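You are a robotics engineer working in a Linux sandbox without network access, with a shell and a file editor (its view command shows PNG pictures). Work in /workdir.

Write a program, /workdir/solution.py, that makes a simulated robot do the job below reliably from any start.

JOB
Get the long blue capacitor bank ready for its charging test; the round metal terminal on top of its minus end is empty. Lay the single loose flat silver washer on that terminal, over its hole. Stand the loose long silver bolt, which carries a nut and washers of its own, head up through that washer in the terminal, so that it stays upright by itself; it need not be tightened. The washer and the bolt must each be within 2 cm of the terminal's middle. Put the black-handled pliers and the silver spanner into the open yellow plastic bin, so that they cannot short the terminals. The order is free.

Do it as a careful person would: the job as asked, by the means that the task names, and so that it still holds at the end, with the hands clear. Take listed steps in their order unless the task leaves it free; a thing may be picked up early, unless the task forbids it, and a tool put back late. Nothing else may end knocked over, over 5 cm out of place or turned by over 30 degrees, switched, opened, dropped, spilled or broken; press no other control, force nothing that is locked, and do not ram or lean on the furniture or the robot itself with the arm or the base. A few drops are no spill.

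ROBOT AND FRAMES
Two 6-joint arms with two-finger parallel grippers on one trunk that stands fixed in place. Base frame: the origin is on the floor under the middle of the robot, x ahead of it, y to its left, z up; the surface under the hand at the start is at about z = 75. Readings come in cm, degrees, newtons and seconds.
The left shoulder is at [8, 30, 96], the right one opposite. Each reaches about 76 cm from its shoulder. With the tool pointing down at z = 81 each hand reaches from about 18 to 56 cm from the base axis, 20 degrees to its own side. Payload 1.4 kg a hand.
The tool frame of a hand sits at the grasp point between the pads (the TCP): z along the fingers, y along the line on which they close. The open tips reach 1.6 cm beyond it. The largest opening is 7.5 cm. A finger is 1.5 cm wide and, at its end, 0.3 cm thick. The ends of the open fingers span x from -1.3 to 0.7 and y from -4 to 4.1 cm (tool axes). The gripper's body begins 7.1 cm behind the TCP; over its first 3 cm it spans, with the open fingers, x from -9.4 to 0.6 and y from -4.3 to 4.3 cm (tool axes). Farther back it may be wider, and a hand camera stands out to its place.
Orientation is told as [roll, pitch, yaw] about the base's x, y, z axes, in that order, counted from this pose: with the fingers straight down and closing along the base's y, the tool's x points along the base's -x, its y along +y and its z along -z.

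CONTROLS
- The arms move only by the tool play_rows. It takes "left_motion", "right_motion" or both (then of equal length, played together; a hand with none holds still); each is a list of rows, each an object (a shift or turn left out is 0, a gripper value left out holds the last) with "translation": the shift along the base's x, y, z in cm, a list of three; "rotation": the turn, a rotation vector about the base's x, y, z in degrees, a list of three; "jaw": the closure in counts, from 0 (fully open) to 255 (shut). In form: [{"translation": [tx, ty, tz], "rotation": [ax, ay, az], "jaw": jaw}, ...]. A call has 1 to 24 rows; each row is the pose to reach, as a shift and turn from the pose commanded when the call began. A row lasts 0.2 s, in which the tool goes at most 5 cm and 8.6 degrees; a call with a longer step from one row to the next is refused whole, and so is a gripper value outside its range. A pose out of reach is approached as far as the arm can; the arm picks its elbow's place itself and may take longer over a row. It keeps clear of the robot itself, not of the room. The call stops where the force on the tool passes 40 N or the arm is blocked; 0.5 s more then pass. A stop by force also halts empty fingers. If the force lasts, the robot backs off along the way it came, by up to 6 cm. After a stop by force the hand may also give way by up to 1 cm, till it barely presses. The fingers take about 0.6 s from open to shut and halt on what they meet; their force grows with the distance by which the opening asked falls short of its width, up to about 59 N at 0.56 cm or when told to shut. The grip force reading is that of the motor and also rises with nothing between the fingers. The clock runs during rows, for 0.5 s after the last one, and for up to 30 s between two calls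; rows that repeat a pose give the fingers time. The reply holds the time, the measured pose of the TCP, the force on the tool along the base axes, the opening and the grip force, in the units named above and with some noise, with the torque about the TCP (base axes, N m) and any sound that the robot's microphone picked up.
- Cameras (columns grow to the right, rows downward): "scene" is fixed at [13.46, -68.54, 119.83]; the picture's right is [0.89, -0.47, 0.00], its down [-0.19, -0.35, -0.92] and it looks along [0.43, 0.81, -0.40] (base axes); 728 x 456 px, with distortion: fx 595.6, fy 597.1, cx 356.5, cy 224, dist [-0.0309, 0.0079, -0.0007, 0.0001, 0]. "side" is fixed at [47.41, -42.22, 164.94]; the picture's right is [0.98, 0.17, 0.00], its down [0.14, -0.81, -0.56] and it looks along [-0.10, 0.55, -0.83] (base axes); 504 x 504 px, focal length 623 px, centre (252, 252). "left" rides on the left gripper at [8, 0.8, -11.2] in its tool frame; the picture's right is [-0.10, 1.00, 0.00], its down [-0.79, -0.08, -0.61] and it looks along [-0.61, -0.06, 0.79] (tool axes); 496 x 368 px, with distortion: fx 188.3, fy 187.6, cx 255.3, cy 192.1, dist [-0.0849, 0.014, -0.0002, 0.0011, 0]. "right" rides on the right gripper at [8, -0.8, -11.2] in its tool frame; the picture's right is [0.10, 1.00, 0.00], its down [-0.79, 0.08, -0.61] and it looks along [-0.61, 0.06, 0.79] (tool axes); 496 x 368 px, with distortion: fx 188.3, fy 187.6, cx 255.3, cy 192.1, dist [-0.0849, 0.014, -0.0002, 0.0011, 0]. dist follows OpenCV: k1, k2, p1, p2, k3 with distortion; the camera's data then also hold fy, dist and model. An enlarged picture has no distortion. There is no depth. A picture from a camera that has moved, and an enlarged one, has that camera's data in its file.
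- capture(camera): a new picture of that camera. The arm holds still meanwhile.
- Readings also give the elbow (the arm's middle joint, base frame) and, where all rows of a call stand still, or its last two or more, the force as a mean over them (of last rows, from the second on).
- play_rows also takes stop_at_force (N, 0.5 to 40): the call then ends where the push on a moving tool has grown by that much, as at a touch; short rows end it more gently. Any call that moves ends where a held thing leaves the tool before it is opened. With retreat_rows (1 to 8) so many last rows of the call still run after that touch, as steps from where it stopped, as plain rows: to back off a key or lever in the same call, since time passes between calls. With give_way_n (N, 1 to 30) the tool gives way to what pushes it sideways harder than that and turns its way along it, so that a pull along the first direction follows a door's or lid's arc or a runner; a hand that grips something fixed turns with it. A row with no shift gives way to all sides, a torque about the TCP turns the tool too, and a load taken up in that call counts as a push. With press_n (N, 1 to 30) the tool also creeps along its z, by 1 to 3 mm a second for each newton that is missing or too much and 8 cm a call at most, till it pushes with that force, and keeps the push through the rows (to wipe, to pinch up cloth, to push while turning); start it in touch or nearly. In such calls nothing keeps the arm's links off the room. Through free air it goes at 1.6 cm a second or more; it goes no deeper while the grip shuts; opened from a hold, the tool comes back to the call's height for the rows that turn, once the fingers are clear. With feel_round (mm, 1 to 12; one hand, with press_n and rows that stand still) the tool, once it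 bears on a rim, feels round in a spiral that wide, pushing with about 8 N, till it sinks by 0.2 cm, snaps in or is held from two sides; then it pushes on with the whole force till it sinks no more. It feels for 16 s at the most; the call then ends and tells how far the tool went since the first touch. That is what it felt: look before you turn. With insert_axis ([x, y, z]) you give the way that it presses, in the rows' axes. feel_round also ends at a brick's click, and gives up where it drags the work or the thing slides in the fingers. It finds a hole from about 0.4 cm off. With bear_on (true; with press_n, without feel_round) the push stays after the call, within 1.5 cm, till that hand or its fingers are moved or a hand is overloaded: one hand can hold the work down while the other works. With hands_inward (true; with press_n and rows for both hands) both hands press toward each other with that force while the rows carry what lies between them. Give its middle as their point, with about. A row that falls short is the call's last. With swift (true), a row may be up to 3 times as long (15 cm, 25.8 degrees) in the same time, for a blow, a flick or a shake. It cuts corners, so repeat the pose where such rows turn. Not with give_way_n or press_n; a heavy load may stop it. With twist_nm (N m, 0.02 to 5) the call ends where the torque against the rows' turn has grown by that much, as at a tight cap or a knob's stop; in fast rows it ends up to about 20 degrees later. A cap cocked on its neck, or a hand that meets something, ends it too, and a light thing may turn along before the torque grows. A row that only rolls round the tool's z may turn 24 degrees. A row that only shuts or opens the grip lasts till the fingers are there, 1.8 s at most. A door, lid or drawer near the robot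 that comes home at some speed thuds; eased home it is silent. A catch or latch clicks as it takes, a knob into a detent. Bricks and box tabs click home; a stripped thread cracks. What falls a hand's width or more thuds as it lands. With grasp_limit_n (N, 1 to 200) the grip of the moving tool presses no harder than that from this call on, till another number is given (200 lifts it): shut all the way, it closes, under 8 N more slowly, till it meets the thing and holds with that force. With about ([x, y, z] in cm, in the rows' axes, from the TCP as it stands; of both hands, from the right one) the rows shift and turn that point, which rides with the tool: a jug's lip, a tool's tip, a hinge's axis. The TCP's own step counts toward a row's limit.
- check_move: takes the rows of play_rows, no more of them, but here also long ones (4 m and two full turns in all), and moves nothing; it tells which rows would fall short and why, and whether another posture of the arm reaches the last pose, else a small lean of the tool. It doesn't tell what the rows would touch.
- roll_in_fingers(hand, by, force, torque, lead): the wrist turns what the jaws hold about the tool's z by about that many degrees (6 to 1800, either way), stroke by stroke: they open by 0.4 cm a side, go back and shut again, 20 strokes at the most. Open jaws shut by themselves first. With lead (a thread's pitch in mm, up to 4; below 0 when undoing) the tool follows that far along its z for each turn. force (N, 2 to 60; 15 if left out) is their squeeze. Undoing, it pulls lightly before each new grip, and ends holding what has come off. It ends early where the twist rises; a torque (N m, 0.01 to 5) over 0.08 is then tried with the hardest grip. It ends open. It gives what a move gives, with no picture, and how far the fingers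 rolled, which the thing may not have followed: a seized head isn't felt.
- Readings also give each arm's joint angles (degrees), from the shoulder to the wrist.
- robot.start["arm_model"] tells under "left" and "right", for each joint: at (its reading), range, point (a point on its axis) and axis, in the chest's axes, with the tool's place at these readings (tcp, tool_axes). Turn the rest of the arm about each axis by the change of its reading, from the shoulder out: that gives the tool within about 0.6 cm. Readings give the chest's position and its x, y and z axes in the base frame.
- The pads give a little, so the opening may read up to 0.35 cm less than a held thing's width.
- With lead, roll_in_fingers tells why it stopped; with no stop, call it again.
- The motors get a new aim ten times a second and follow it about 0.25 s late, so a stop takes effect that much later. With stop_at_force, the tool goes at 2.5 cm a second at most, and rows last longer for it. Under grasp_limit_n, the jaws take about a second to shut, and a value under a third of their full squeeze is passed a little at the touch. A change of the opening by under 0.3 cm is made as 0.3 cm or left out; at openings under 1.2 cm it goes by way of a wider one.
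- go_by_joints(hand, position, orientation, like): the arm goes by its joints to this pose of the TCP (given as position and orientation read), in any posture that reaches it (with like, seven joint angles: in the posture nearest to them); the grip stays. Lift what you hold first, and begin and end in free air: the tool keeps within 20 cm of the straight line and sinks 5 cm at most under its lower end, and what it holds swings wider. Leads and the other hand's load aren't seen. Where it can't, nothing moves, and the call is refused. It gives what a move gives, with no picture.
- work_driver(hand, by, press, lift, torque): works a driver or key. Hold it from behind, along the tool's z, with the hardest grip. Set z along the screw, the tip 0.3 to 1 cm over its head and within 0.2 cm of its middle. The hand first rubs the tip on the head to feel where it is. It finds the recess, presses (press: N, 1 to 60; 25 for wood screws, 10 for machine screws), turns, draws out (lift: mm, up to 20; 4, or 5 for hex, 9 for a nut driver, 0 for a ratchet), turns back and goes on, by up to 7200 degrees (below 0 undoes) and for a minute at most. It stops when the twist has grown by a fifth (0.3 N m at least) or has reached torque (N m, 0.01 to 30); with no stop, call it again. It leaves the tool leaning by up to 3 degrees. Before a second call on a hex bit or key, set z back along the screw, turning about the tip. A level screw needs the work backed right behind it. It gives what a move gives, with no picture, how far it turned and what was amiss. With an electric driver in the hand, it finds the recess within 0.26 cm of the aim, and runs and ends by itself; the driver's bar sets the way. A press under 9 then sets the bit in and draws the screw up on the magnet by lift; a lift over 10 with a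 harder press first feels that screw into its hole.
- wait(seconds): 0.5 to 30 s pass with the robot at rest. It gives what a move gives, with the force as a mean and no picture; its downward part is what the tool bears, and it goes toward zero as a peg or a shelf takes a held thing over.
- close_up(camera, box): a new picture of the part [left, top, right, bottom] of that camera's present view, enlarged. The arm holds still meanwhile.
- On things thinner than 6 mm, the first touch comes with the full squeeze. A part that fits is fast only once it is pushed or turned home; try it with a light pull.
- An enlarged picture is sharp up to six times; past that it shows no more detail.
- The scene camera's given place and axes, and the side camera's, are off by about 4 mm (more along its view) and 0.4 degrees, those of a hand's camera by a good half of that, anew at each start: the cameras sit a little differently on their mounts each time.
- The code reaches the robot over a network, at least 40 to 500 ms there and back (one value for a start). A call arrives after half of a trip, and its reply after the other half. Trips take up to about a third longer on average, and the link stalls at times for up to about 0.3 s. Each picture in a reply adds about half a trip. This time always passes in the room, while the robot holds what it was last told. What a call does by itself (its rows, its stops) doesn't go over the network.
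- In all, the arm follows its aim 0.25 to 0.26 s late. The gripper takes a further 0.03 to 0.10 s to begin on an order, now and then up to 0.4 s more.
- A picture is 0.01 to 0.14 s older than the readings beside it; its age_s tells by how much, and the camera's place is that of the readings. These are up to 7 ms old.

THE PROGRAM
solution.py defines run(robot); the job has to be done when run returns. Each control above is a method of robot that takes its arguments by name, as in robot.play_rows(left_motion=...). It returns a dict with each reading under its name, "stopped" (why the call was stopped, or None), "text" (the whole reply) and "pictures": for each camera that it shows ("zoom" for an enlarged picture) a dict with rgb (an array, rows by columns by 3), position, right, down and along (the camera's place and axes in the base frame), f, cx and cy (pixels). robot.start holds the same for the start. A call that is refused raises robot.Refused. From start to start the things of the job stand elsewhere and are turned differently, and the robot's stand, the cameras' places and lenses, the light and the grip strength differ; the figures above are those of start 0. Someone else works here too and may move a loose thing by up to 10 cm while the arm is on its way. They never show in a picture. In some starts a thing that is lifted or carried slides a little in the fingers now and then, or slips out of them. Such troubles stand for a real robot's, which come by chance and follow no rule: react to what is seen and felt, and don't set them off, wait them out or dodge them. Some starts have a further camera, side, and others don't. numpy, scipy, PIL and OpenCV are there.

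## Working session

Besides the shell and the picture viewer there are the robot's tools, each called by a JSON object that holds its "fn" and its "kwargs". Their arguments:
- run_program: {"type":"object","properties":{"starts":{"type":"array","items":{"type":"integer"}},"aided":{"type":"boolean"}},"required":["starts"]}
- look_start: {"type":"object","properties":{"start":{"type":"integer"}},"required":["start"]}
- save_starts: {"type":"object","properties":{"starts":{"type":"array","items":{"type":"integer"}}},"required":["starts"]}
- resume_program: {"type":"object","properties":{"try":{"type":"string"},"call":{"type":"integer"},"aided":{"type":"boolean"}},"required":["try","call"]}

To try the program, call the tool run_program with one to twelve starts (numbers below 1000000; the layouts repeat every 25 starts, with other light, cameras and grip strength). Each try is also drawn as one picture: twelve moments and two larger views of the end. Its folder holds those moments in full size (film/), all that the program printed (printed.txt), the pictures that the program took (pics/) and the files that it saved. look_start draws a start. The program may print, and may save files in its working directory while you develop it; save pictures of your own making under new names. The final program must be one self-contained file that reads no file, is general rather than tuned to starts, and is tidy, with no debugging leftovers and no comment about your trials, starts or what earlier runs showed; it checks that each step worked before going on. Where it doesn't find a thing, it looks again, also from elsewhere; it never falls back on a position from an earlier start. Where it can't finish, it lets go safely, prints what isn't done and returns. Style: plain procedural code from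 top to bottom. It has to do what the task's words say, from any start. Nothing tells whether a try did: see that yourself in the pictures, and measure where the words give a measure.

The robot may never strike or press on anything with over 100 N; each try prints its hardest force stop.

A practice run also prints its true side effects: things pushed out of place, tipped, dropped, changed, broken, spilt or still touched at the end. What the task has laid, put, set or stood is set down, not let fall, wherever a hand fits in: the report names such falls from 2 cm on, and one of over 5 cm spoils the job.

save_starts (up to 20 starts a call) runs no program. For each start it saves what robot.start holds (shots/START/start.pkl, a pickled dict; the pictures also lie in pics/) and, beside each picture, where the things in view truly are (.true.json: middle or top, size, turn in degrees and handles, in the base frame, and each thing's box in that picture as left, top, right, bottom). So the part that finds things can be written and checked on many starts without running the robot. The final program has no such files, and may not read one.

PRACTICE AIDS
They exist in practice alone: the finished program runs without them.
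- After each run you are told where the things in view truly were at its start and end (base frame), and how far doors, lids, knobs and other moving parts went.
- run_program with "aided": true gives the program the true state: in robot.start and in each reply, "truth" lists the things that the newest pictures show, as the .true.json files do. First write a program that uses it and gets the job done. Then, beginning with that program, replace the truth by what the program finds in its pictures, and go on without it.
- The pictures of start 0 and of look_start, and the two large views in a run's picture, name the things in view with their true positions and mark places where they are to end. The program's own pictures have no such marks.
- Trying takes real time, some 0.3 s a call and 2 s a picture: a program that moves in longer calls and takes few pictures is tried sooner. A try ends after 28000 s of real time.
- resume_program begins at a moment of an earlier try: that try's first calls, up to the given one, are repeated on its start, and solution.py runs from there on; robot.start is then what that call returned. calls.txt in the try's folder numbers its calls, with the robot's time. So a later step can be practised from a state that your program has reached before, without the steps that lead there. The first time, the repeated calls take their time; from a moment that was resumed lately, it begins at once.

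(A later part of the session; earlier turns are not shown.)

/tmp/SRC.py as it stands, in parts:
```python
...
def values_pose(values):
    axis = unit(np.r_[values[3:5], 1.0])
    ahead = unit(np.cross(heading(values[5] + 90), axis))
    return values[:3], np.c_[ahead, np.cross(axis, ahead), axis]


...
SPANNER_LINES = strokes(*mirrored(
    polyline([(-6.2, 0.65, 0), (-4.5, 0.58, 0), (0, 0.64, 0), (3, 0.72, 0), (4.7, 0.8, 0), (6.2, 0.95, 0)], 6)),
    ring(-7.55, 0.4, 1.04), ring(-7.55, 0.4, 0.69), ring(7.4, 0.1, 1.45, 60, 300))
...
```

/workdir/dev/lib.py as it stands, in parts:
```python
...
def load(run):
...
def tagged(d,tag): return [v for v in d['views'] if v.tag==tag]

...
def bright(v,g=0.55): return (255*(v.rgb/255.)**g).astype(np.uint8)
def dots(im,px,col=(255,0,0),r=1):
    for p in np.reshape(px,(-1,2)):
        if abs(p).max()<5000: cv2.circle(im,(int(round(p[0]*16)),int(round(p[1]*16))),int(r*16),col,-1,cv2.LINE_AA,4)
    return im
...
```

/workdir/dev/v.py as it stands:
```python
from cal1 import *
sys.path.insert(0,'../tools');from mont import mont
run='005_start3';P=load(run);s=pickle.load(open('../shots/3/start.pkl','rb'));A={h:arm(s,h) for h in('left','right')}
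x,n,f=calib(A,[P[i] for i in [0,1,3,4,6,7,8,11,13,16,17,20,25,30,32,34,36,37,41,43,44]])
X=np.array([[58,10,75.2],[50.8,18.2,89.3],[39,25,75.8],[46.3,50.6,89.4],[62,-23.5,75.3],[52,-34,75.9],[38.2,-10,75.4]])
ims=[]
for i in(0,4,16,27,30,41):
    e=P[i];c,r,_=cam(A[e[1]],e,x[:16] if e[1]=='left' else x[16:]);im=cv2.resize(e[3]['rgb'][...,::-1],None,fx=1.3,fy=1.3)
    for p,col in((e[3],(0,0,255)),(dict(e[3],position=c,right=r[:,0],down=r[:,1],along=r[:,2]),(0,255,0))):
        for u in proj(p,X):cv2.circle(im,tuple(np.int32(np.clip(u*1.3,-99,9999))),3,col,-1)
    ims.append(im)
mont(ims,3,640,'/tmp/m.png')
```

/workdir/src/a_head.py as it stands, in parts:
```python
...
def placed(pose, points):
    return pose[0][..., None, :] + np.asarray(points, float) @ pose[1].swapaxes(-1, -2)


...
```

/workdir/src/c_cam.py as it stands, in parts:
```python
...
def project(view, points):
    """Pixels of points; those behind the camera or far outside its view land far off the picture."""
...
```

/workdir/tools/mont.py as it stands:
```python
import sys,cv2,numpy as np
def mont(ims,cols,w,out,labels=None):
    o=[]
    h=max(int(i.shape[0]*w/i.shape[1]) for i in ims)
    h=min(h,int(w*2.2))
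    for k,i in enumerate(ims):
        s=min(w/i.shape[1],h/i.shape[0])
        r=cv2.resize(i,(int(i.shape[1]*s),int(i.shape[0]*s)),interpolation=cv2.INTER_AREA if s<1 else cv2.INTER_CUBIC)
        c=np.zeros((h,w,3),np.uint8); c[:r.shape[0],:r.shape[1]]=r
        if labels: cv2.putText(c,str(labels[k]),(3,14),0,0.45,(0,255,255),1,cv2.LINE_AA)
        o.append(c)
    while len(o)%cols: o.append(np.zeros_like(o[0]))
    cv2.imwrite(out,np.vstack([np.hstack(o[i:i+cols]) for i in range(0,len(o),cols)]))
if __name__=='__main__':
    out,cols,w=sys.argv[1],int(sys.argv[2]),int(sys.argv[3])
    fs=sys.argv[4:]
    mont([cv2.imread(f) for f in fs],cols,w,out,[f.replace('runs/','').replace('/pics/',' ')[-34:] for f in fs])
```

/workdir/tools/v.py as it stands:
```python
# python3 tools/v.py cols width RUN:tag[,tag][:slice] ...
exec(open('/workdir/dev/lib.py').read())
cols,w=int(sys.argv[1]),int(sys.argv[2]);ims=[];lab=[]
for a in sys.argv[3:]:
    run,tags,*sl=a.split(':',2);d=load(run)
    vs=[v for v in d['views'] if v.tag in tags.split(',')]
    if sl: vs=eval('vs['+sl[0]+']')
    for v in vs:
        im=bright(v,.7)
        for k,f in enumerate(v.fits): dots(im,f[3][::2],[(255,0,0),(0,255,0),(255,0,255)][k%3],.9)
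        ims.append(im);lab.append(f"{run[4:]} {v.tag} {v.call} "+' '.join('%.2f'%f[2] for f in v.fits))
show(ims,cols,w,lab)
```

{"fn": "run_program", "kwargs": {"starts": [0,3,1], "aided": true}}

```text
start 0: the program ran to its end; ended at 309 s after 191 calls; force stops 0; side effects: none; picture: runs/022_start0/film.png
truly, at the start (base frame, cm): washer middle [53.0, 10.0, 75.1], turned -90.0 degrees; supercapacitor bank middle [43.5, 34.9, 82.1], turned -82.0 degrees; minus terminal bolt middle [34.0, 25.0, 78.4], turned -90.0 degrees; pliers middle [38.8, 10.1, 75.6], turned 81.0 degrees; parts bin middle [53.9, -8.2, 81.2], turned 91.0 degrees; spanner middle [36.0, -9.0, 75.4], turned -90.0 degrees; minus terminal nut middle [34.0, 25.0, 76.5], turned to 90.0 degrees (shut 0.0, open 12470.0); minus terminal washer middle [34.0, 25.0, 75.8], slid to -0.02 (shut 0.0, open 4.3); marker pen middle [47.0, -34.0, 75.9], turned 7.0 degrees; pen middle [45.0, -41.0, 75.5], turned -6.0 degrees; glass fuse middle [57.0, -23.5, 75.3], turned -65.0 degrees; plus terminal washer middle [41.3, 50.6, 89.4], slid to -0.0 (shut 0.0, open 2.7); plus spring washer middle [41.3, 50.6, 89.6], slid to 0.03 (shut 0.0, open 2.8); plus terminal nut middle [41.3, 50.6, 90.0], turned to 90.0 degrees (shut 0.0, open 7862.0); plus terminal bolt middle [41.3, 50.6, 91.1], turned -82.0 degrees; pliers handle middle [36.7, 10.3, 75.6], turned to 5.0 degrees (shut 0.0, open 34.0)
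truly, at the end (base frame, cm): washer middle [53.0, 10.0, 75.1], turned -90.0 degrees; supercapacitor bank middle [43.5, 34.9, 82.1], turned -82.0 degrees; minus terminal bolt middle [34.0, 25.0, 78.4], turned -90.0 degrees; pliers middle [38.8, 10.1, 75.6], turned 81.0 degrees; parts bin middle [53.9, -8.2, 81.2], turned 91.0 degrees; spanner middle [36.0, -9.0, 75.4], turned -90.0 degrees; plus terminal bolt middle [41.3, 50.6, 91.1], turned -82.0 degrees; plus terminal nut middle [41.3, 50.6, 90.0], turned to 90.0 degrees (shut 0.0, open 7862.0); plus terminal washer middle [41.3, 50.6, 89.4], slid to -0.0 (shut 0.0, open 2.7); minus terminal nut middle [34.0, 25.0, 76.5], turned to 90.0 degrees (shut 0.0, open 12470.0); minus spring washer middle [34.0, 25.0, 76.1], slid to 0.03 (shut 0.0, open 4.4); minus terminal washer middle [34.0, 25.0, 75.8], slid to -0.02 (shut 0.0, open 4.3); pen middle [45.0, -41.0, 75.5], turned -6.0 degrees; marker pen middle [47.0, -34.0, 75.9], turned 7.0 degrees; pliers handle middle [36.7, 10.3, 75.6], turned to 5.0 degrees (shut 0.0, open 34.0); adapter minus wire middle [53.0, 36.6, 75.2]
truly, parts that move: minus terminal nut turns from 0 (shut) to 12470 (open) degrees: 90 at the start, 90 to 90 on the way, 90 at the end; minus terminal washer slides from 0 (shut) to 43 (open) mm: -0.2 at the start, -0.2 to -0.2 on the way, -0.2 at the end; plus terminal washer slides from 0 (shut) to 27 (open) mm: -0 at the start, -0 to -0 on the way, -0 at the end; plus spring washer slides from 0 (shut) to 28 (open) mm: 0.3 at the start, 0.3 to 0.3 on the way, 0.3 at the end; plus terminal nut turns from 0 (shut) to 7862 (open) degrees: 90 at the start, 90 to 90 on the way, 90 at the end; pliers handle turns from 0 (shut) to 34 (open) degrees: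 5 at the start, 5 to 5 on the way, 5 at the end; black alligator clip lever turns from 0 (shut) to 38 (open) degrees: -0 at the start, -0 to -0 on the way, -0 at the end; multimeter range dial turns from 0 (shut) to 180 (open) degrees: 54 at the start, 54 to 54 on the way, 54 at the end
1.2 -179.9   -0.7    1.3] 1.2
  124 spanner ok   0.42 [ 35.61  -8.56  75.15   0.     0.   268.68] d [-0.03  0.29 -0.29 -0.64] w 3.18 tip [ 35.59 -11.16  80.92] [36.0, -9.0, 75.4] -90.0 1
  128 spanner MISS 0.32 [ 35.83  -8.79  75.43   0.     0.   270.46] d [ 0.22 -0.22  0.28  1.78] w 3.18 tip [ 35.46 -10.99  76.92] [36.0, -9.0, 75.4] -90.0 1
FAILED the spanner is no longer where it was
  134 pliers ok   0.50 [37.87 13.11 76.14  0.    0.   77.71] d [-0.13 -0.56  0.54 -2.29] w 4.48 tip [33.71  5.46 97.44] [38.8, 10.1, 75.6] 81.0 0
  plan [ -5.3 -35.4  15.8   2.   -0.8   0.5  -1.    0.2   1.3] 1.9
  138 pliers ok   0.43 [38.24 13.26 75.75  0.    0.   78.81] d [ 0.37  0.15 -0.39  1.09] w 6.98 tip [36.97  8.24 81.85] [38.8, 10.1, 75.6] 81.0 0
  143 pliers ok   0.32 [38.19 12.94 75.78  0.    0.   78.88] d [-0.04 -0.32  0.03  0.07] w 6.98 tip [37.19  8.1  77.5 ] [38.8, 10.1, 75.6] 81.0 0
  147 pliers MISS 0.27 [38.22 12.96 75.68  0.    0.   78.67] d [ 0.03  0.02 -0.1  -0.21] w 6.98 tip [37.21  7.76 75.8 ] [38.8, 10.1, 75.6] 81.0 0
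FAILED the pliers is no longer where it was
  153 pliers ok   0.50 [37.9  13.13 76.17  0.    0.   77.62] d [-0.29  0.19  0.39 -1.26] w 7.48 tip [33.93  5.   96.91] [38.8, 10.1, 75.6] 81.0 0
  plan [ -5.2 -44.   15.6   1.3  -1.    0.4   0.4   0.    0.8] 1.9
  157 pliers ok   0.43 [38.27 13.33 75.73  0.    0.   78.78] d [ 0.37  0.2  -0.44  1.16] w 6.98 tip [36.9   8.26 81.63] [38.8, 10.1, 75.6] 81.0 0
  162 pliers ok   0.32 [38.19 13.08 75.67  0.    0.   78.96] d [-0.08 -0.25 -0.06  0.18] w 6.98 tip [36.99  8.11 77.3 ] [38.8, 10.1, 75.6] 81.0 0
  166 pliers MISS 0.26 [38.18 12.93 75.71  0.    0.   78.72] d [-0.01 -0.15  0.04 -0.24] w 6.98 tip [37.06  7.96 75.58] [38.8, 10.1, 75.6] 81.0 0
FAILED the pliers is no longer where it was
  172 pliers ok   0.50 [37.88 13.12 76.18  0.    0.   77.61] d [-0.31  0.04  0.51 -1.34] w 7.48 tip [33.9   5.13 96.86] [38.8, 10.1, 75.6] 81.0 0
  plan [ -5.2 -44.   15.6   1.3  -1.    0.4   0.4   0.    0.8] 1.9
  176 pliers ok   0.43 [38.24 13.24 75.74  0.    0.   78.81] d [ 0.36  0.12 -0.44  1.2 ] w 6.98 tip [37.08  8.33 81.75] [38.8, 10.1, 75.6] 81.0 0
  181 pliers ok   0.32 [38.23 12.93 75.76  0.    0.   78.85] d [-0.01 -0.31  0.02  0.04] w 6.98 tip [37.04  8.12 77.23] [38.8, 10.1, 75.6] 81.0 0
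  187 pliers MISS 0.27 [38.17 12.89 75.72  0.    0.   78.79] d [-0.06 -0.04 -0.04 -0.07] w 6.98 tip [37.12  7.95 75.77] [38.8, 10.1, 75.6] 81.0 0
FAILED the pliers is no longer where it was
checkpoint tools call 191

start 3: the program ran to its end; ended at 253 s after 172 calls; force stops 0; side effects: none; picture: runs/022_start3/film.png
truly, at the start (base frame, cm): washer middle [58.0, 10.0, 75.1], turned -90.0 degrees; supercapacitor bank middle [48.5, 34.9, 82.1], turned -82.0 degrees; minus terminal bolt middle [39.0, 25.0, 78.4], turned -90.0 degrees; pliers middle [43.8, 10.1, 75.6], turned 81.0 degrees; parts bin middle [58.0, -12.0, 81.2], turned -90.0 degrees; spanner middle [38.2, -10.0, 75.4], turned 83.0 degrees; minus terminal nut middle [39.0, 25.0, 76.5], turned to 90.0 degrees (shut 0.0, open 12470.0); minus terminal washer middle [39.0, 25.0, 75.8], slid to -0.02 (shut 0.0, open 4.3); marker pen middle [52.0, -34.0, 75.9], turned 7.0 degrees; pen middle [50.0, -41.0, 75.5], turned -6.0 degrees; plus terminal washer middle [46.3, 50.6, 89.4], slid to -0.0 (shut 0.0, open 2.7); plus spring washer middle [46.3, 50.6, 89.6], slid to 0.03 (shut 0.0, open 2.8); plus terminal nut middle [46.3, 50.6, 90.0], turned to 90.0 degrees (shut 0.0, open 7862.0); plus terminal bolt middle [46.3, 50.6, 91.1], turned -82.0 degrees; adapter minus wire middle [58.0, 36.6, 75.2]; pliers handle middle [41.7, 10.3, 75.6], turned to 5.0 degrees (shut 0.0, open 34.0)
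truly, at the end (base frame, cm): washer middle [58.0, 10.0, 75.1], turned -90.0 degrees; supercapacitor bank middle [48.5, 34.9, 82.1], turned -82.0 degrees; minus terminal bolt middle [39.0, 25.0, 78.4], turned -90.0 degrees; pliers middle [43.8, 10.1, 75.6], turned 81.0 degrees; parts bin middle [58.0, -12.0, 81.2], turned -90.0 degrees; spanner middle [38.2, -10.0, 75.4], turned 83.0 degrees; plus terminal bolt middle [46.3, 50.6, 91.1], turned -82.0 degrees; minus terminal nut middle [39.0, 25.0, 76.5], turned to 90.0 degrees (shut 0.0, open 12470.0); minus spring washer middle [39.0, 25.0, 76.1], slid to 0.03 (shut 0.0, open 4.4); plus terminal nut middle [46.3, 50.6, 90.0], turned to 90.0 degrees (shut 0.0, open 7862.0); minus terminal washer middle [39.0, 25.0, 75.8], slid to -0.02 (shut 0.0, open 4.3); plus terminal washer middle [46.3, 50.6, 89.4], slid to -0.0 (shut 0.0, open 2.7); pen middle [50.0, -41.0, 75.5], turned -6.0 degrees; marker pen middle [52.0, -34.0, 75.9], turned 7.0 degrees; pliers handle middle [41.7, 10.3, 75.6], turned to 5.0 degrees (shut 0.0, open 34.0); adapter minus wire middle [58.0, 36.6, 75.2]
truly, parts that move: minus terminal nut turns from 0 (shut) to 12470 (open) degrees: 90 at the start, 90 to 90 on the way, 90 at the end; minus terminal washer slides from 0 (shut) to 43 (open) mm: -0.2 at the start, -0.2 to -0.2 on the way, -0.2 at the end; plus terminal washer slides from 0 (shut) to 27 (open) mm: -0 at the start, -0 to -0 on the way, -0 at the end; plus spring washer slides from 0 (shut) to 28 (open) mm: 0.3 at the start, 0.3 to 0.3 on the way, 0.3 at the end; plus terminal nut turns from 0 (shut) to 7862 (open) degrees: 90 at the start, 90 to 90 on the way, 90 at the end; pliers handle turns from 0 (shut) to 34 (open)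 degrees: 5 at the start, 5 to 5 on the way, 5 at the end; black alligator clip lever turns from 0 (shut) to 38 (open) degrees: -0 at the start, -0 to -0 on the way, -0 at the end; minus spring washer slides from 0 (shut) to 44 (open) mm: 0.3 at the start, 0.3 to 0.3 on the way, 0.3 at the end
38.11 -9.86 75.18  0.    0.   83.39] d [-0.01  0.02 -0.06  0.01] w 4.46 tip [ 36.32 -11.12  97.49] [38.2, -10.0, 75.4] 83.0 1
  plan [ -1.2 -10.3  32.9   0.9  -0.1   1.8 180.8   0.1 -11.2] 0.7
  107 spanner MISS 0.29 [38.09 -9.82 75.33  0.    0.   82.57] d [-0.01  0.05  0.15 -0.82] w 3.16 tip [ 38.2  -11.19  80.67] [38.2, -10.0, 75.4] 83.0 1
FAILED the spanner is no longer where it was
  113 pliers ok   0.50 [43.08 13.15 76.4   0.    0.   77.4 ] d [ 0.08 -0.19  0.8  -2.6 ] w 4.46 tip [37.83  5.12 97.72] [43.8, 10.1, 75.6] 81.0 0
  plan [ -6.2 -74.9  13.8   1.6   1.3  -0.6 180.3  -0.1   2.5] 1.0
  117 pliers ok   0.41 [43.44 13.43 75.98  0.    0.   78.79] d [ 0.36  0.28 -0.42  1.39] w 6.97 tip [41.64  7.32 81.06] [43.8, 10.1, 75.6] 81.0 0
  122 pliers ok   0.34 [43.38 13.18 75.97  0.    0.   78.92] d [-0.06 -0.25 -0.01  0.12] w 6.97 tip [42.24  7.44 77.9 ] [43.8, 10.1, 75.6] 81.0 0
  126 pliers MISS 0.26 [43.41 12.98 75.96  0.    0.   78.87] d [ 0.03 -0.2  -0.01 -0.05] w 6.97 tip [42.07  7.06 75.71] [43.8, 10.1, 75.6] 81.0 0
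FAILED the pliers is no longer where it was
  132 pliers ok   0.49 [43.12 13.2  76.47  0.    0.   77.49] d [-0.25  0.01  0.5  -1.43] w 7.47 tip [38.37  5.12 96.85] [43.8, 10.1, 75.6] 81.0 0
  plan [ -6.2 -74.9  13.8   1.6   1.3  -0.6 180.3  -0.1   2.5] 1.0
  136 pliers ok   0.41 [43.51 13.43 76.02  0.    0.   78.78] d [ 0.39  0.23 -0.44  1.3 ] w 6.97 tip [41.53  6.89 80.44] [43.8, 10.1, 75.6] 81.0 0
  141 pliers ok   0.32 [43.42 13.14 75.94  0.    0.   78.86] d [-0.09 -0.29 -0.09  0.08] w 6.97 tip [42.31  7.38 77.95] [43.8, 10.1, 75.6] 81.0 0
  145 pliers MISS 0.28 [43.42 13.11 75.92  0.    0.   78.88] d [ 0.   -0.03 -0.02  0.02] w 6.97 tip [42.14  7.13 75.86] [43.8, 10.1, 75.6] 81.0 0
FAILED the pliers is no longer where it was
  151 pliers ok   0.49 [43.1  13.21 76.52  0.    0.   77.46] d [-0.33  0.08  0.58 -1.4 ] w 7.47 tip [38.43  4.89 96.91] [43.8, 10.1, 75.6] 81.0 0
  plan [ -6.2 -74.9  13.8   1.6   1.3  -0.6 180.3  -0.1   2.5] 1.0
  155 pliers ok   0.41 [43.51 13.41 76.01  0.    0.   78.72] d [ 0.42  0.2  -0.5   1.25] w 6.97 tip [41.37  7.03 80.78] [43.8, 10.1, 75.6] 81.0 0
  160 pliers ok   0.32 [43.41 13.28 75.97  0.    0.   78.91] d [-0.1  -0.13 -0.05  0.19] w 6.97 tip [42.16  7.14 77.54] [43.8, 10.1, 75.6] 81.0 0
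  168 pliers MISS 0.27 [43.39 12.94 75.98  0.    0.   78.89] d [-0.02 -0.34  0.02 -0.02] w 6.97 tip [42.21  7.18 75.89] [43.8, 10.1, 75.6] 81.0 0
FAILED the pliers is no longer where it was
checkpoint tools call 172

start 1: the program ran to its end; ended at 230 s after 166 calls; force stops 0; side effects: none; picture: runs/022_start1/film.png
truly, at the start (base frame, cm): washer middle [48.0, 5.0, 75.1], turned -90.0 degrees; supercapacitor bank middle [38.5, 29.9, 82.1], turned -82.0 degrees; minus terminal bolt middle [29.0, 20.0, 78.4], turned -90.0 degrees; pliers middle [33.8, 5.1, 75.6], turned 81.0 degrees; parts bin middle [48.0, -17.0, 81.2], turned -90.0 degrees; spanner middle [28.6, -18.1, 75.4], turned 84.0 degrees; marker pen middle [42.0, -39.0, 75.9], turned 7.0 degrees; minus terminal nut middle [29.0, 20.0, 76.5], turned to 90.0 degrees (shut 0.0, open 12470.0); minus terminal washer middle [29.0, 20.0, 75.8], slid to -0.02 (shut 0.0, open 4.3); plus terminal washer middle [36.3, 45.6, 89.4], slid to -0.0 (shut 0.0, open 2.7); plus spring washer middle [36.3, 45.6, 89.6], slid to 0.03 (shut 0.0, open 2.8); plus terminal nut middle [36.3, 45.6, 90.0], turned to 90.0 degrees (shut 0.0, open 7862.0); plus terminal bolt middle [36.3, 45.6, 91.1], turned -82.0 degrees; glass fuse middle [52.0, -28.5, 75.3], turned -65.0 degrees; pen middle [40.0, -46.0, 75.5], turned -6.0 degrees; ceramic fuse middle [56.0, -29.7, 75.3], turned -105.0 degrees
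truly, at the end (base frame, cm): washer middle [48.0, 5.0, 75.1], turned -90.0 degrees; supercapacitor bank middle [38.5, 29.9, 82.1], turned -82.0 degrees; minus terminal bolt middle [29.0, 20.0, 78.4], turned -90.0 degrees; pliers middle [33.8, 5.1, 75.6], turned 81.0 degrees; parts bin middle [48.0, -16.9, 81.3], turned -90.0 degrees; spanner middle [47.9, -19.0, 75.8], turned 0.0 degrees; plus terminal bolt middle [36.3, 45.6, 91.1], turned -82.0 degrees; plus terminal nut middle [36.3, 45.6, 90.0], turned to 90.0 degrees (shut 0.0, open 7862.0); plus terminal washer middle [36.3, 45.6, 89.4], slid to -0.0 (shut 0.0, open 2.7); minus terminal nut middle [29.0, 20.0, 76.5], turned to 90.0 degrees (shut 0.0, open 12470.0); minus spring washer middle [29.0, 20.0, 76.1], slid to 0.03 (shut 0.0, open 4.4); minus terminal washer middle [29.0, 20.0, 75.8], slid to -0.02 (shut 0.0, open 4.3); marker pen middle [42.0, -39.0, 75.9], turned 7.0 degrees; pen middle [40.0, -46.0, 75.5], turned -6.0 degrees; adapter plus wire middle [46.4, 39.0, 75.4]; adapter minus wire middle [48.0, 31.6, 75.2]
truly, parts that move: minus terminal nut turns from 0 (shut) to 12470 (open) degrees: 90 at the start, 90 to 90 on the way, 90 at the end; minus terminal washer slides from 0 (shut) to 43 (open) mm: -0.2 at the start, -0.2 to -0.2 on the way, -0.2 at the end; plus terminal washer slides from 0 (shut) to 27 (open) mm: -0 at the start, -0 to -0 on the way, -0 at the end; plus spring washer slides from 0 (shut) to 28 (open) mm: 0.3 at the start, 0.3 to 0.3 on the way, 0.3 at the end; plus terminal nut turns from 0 (shut) to 7862 (open) degrees: 90 at the start, 90 to 90 on the way, 90 at the end; pliers handle turns from 0 (shut) to 34 (open) degrees: 5 at the start, 5 to 5 on the way,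 5 at the end; black alligator clip lever turns from 0 (shut) to 38 (open) degrees: -0 at the start, -0 to -0 on the way, -0 at the end; multimeter range dial turns from 0 (shut) to 180 (open) degrees: 54 at the start, 54 to 54 on the way, 54 at the end
3.63] d [-0.58 -0.14  0.18 -1.32] w 1.22 tip [ 27.68 -19.37  75.12] [27.8, -18.0, 75.4] 85.0 1
  106 spanner MISS 0.31 [ 27.49 -18.6   78.35   0.12   0.04  83.83] d [ 0.04 -0.03  0.09 -0.04] w 1.22 tip [ 27.26 -19.53  77.71] [27.4, -18.3, 77.9] 85.0 1
  plan [   0.2    2.3 -179.4    0.2   -6. ] 0.3
  111 spanner ok   0.51 [ 47.75 -19.04  90.76   0.04   0.13   0.44] d [ 0.02  0.12 -0.02  0.42] w 1.22 tip [ 46.77 -19.19  90.17] [47.7, -18.8, 90.8] 1.0 11
  113 bin ok   0.50 [ 48.02 -17.21  74.83   0.     0.   179.89] d [ 0.06 -0.22  0.16  0.46] w 1.22 tip [ 46.77 -19.19  90.16] [48.0, -17.0, 81.2] -90.0 0
  plan [   0.7    2.2 -180.7    0.4   -4.8] 0.4
  120 spanner ok   0.48 [ 47.62 -19.38  75.83   0.03   0.1   -1.86] d [ 0.07 -0.1  -0.14 -1.07] w 1.22 tip [ 46.6  -19.37  75.33] [47.9, -19.1, 76.0] 0.0 8
  126 pliers ok   0.48 [33.08  8.11 76.34  0.    0.   77.54] d [-0.09 -0.56  0.74 -2.46] w 2.52 tip [30.18  1.86 97.04] [33.8, 5.1, 75.6] 81.0 0
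  plan [  -5.2  -20.2   18.8   -0.8   -0.1   -0.1 -180.    -1.9    1.7] 1.1
  130 pliers ok   0.36 [33.2   7.85 75.98  0.    0.   78.85] d [ 0.12 -0.26 -0.36  1.31] w 7.0 tip [32.05  3.2  81.83] [33.8, 5.1, 75.6] 81.0 0
  134 pliers MISS 0.28 [33.16  7.93 76.01  0.    0.   79.02] d [-0.04  0.08  0.04  0.17] w 7.0 tip [32.15  2.69 77.64] [33.8, 5.1, 75.6] 81.0 0
FAILED the pliers is no longer where it was
  140 pliers ok   0.47 [33.04  8.11 76.28  0.    0.   77.55] d [-0.16  0.26  0.3  -1.3 ] w 7.48 tip [30.09  1.14 97.59] [33.8, 5.1, 75.6] 81.0 0
  plan [  -5.2  -20.2   18.8   -0.8   -0.1   -0.1 -180.    -1.9    1.7] 1.1
  144 pliers ok   0.35 [33.2   8.02 75.98  0.    0.   78.92] d [ 0.16 -0.09 -0.29  1.38] w 7.0 tip [32.05  3.2  81.77] [33.8, 5.1, 75.6] 81.0 0
  148 pliers MISS 0.29 [33.18  7.75 76.    0.    0.   78.97] d [-0.02 -0.27  0.02  0.04] w 7.0 tip [32.19  2.88 77.64] [33.8, 5.1, 75.6] 81.0 0
FAILED the pliers is no longer where it was
  154 pliers ok   0.47 [33.04  8.12 76.34  0.    0.   77.58] d [-0.16  0.1   0.35 -1.34] w 7.48 tip [30.09  1.34 97.54] [33.8, 5.1, 75.6] 81.0 0
  plan [  -5.1  -19.4   17.4   -0.1   -0.3   -0.4 -178.3   -1.4    3.2] 1.0
  158 pliers ok   0.36 [33.18  7.77 76.08  0.    0.   78.9 ] d [ 0.14 -0.35 -0.26  1.32] w 7.0 tip [32.01  3.27 81.71] [33.8, 5.1, 75.6] 81.0 0
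  162 pliers MISS 0.30 [33.13  7.65 76.06  0.    0.   79.01] d [-0.04 -0.12 -0.02  0.11] w 7.0 tip [32.18  2.76 77.71] [33.8, 5.1, 75.6] 81.0 0
FAILED the pliers is no longer where it was
checkpoint tools call 166
```

```bash
cd /workdir; python3 tools/v.py 3 600 022_start0:pliers:0:4 022_start0:spanner:0:3 022_start3:spanner:0:2
```

```text
(no output)
```

View /workdir/pics/m.png

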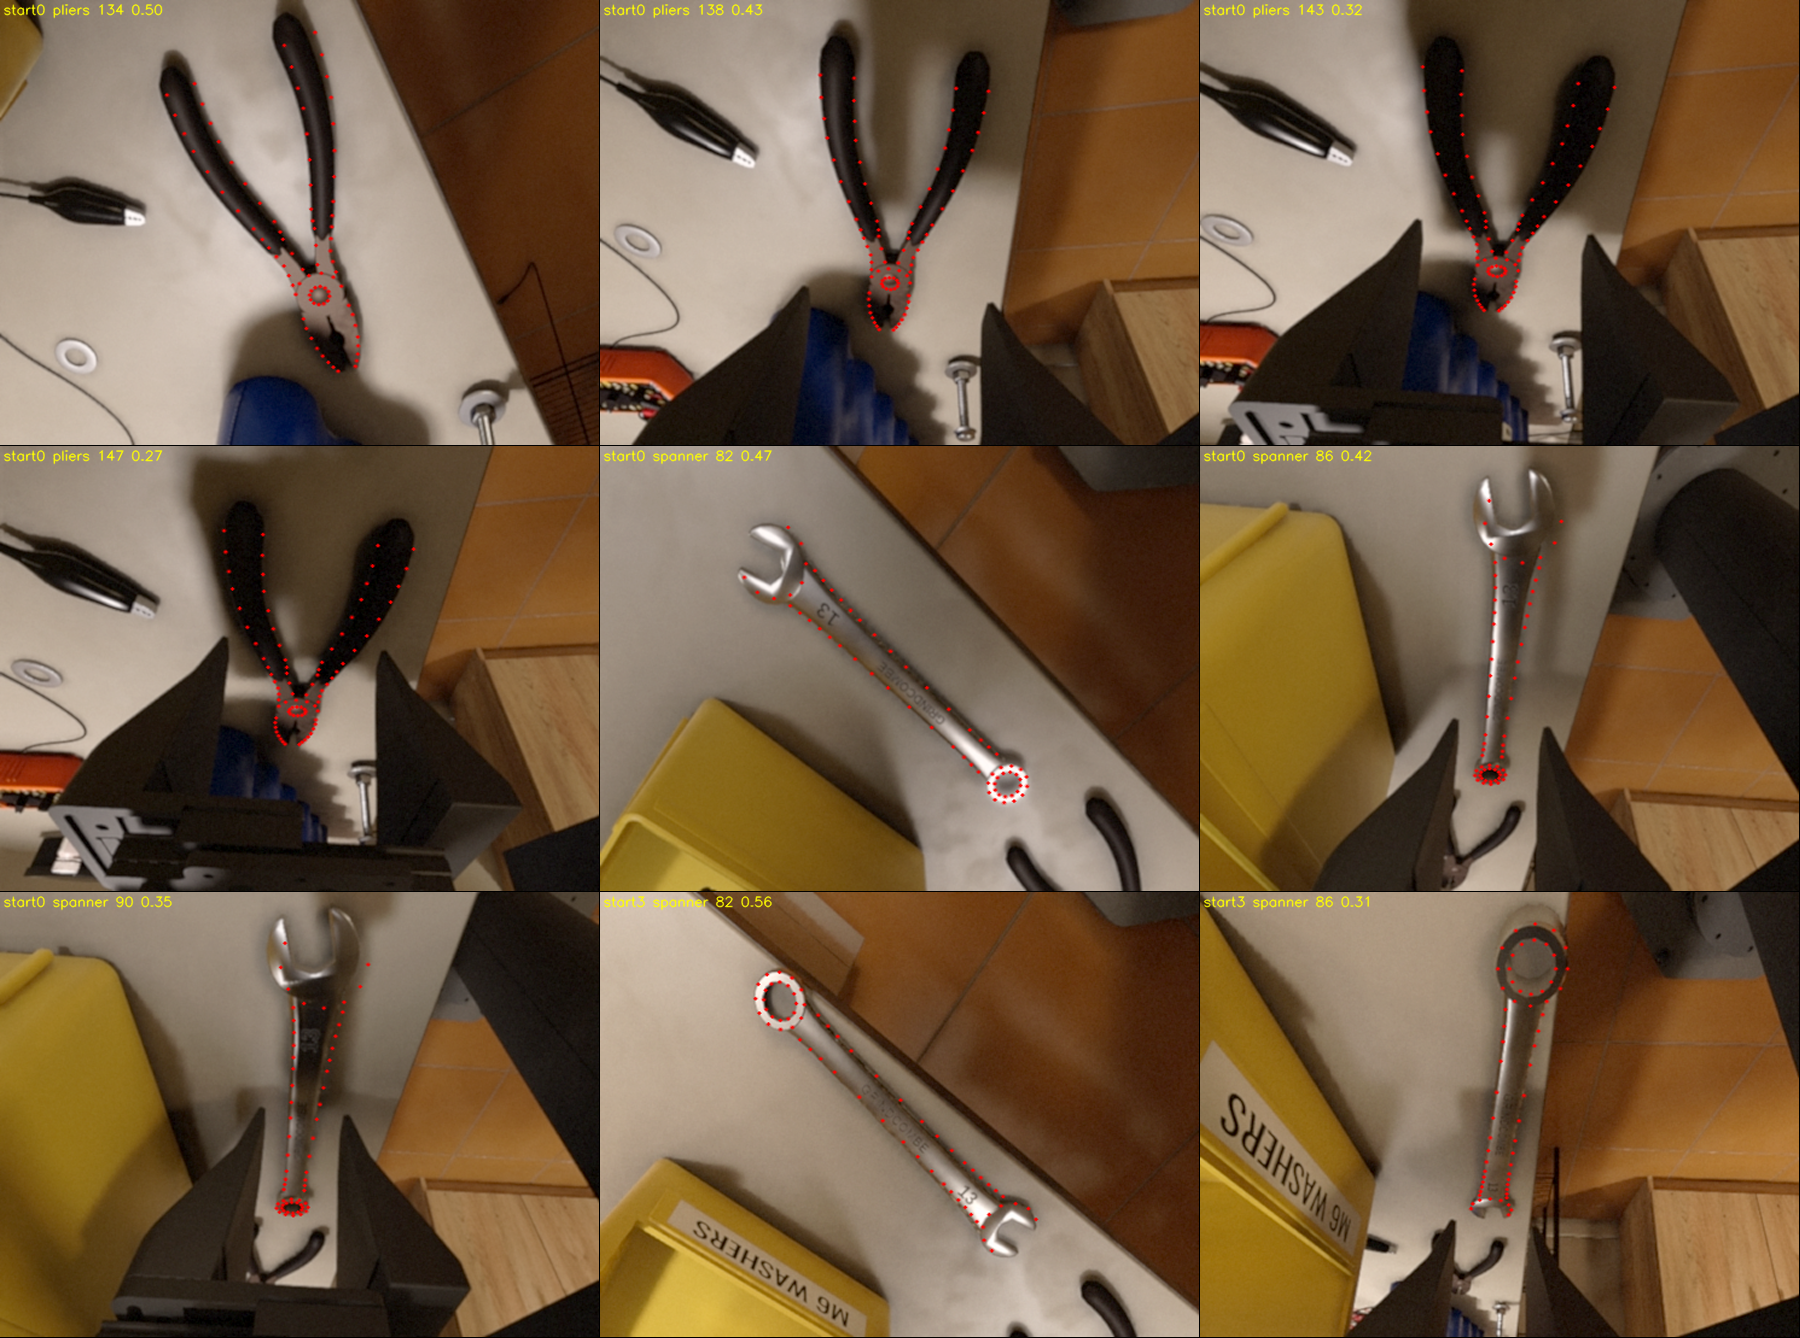

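```bash
cd /workdir; cat > dev/rect.py <<'EOF'
exec(open('/workdir/dev/lib.py').read())
def rect(v,values,z,xr,yr,s=80):
    X,Y=np.meshgrid(np.arange(xr[0],xr[1],1/s),np.arange(yr[1],yr[0],-1/s))
    P=placed(values_pose(values),np.dstack([X,Y,0*X+z]).reshape(-1,3))
    im=cv2.remap(bright(v,.6),np.float32(project(v,P).reshape(*X.shape,2)),None,cv2.INTER_CUBIC)
    for x in range(int(xr[0]),int(xr[1])+1):
        for y in range(int(yr[0]),int(yr[1])+1):
            cv2.circle(im,(int((x-xr[0])*s),int((yr[1]-y)*s)),2,(0,255,255) if x%5 or y else (255,0,0),-1)
    return im,lambda p:np.c_[(p[:,0]-xr[0])*s,(yr[1]-p[:,1])*s]
if __name__=='__main__':
    ims=[]
    for run,k in(('022_start0',0),('022_start3',0),('022_start1',0),('022_start1',-2)):
        v=tagged(load(run),'spanner')[k];im,f=rect(v,v.fits[-1][1],.15,(-10,10),(-2.2,2.2),90);dots(im,f(SPANNER_LINES.mean(1)));ims.append(im)
    cv2.imwrite('/workdir/pics/m.png',np.vstack(ims)[...,::-1])
EOF
python3 dev/rect.py
```

```text
(no output)
```

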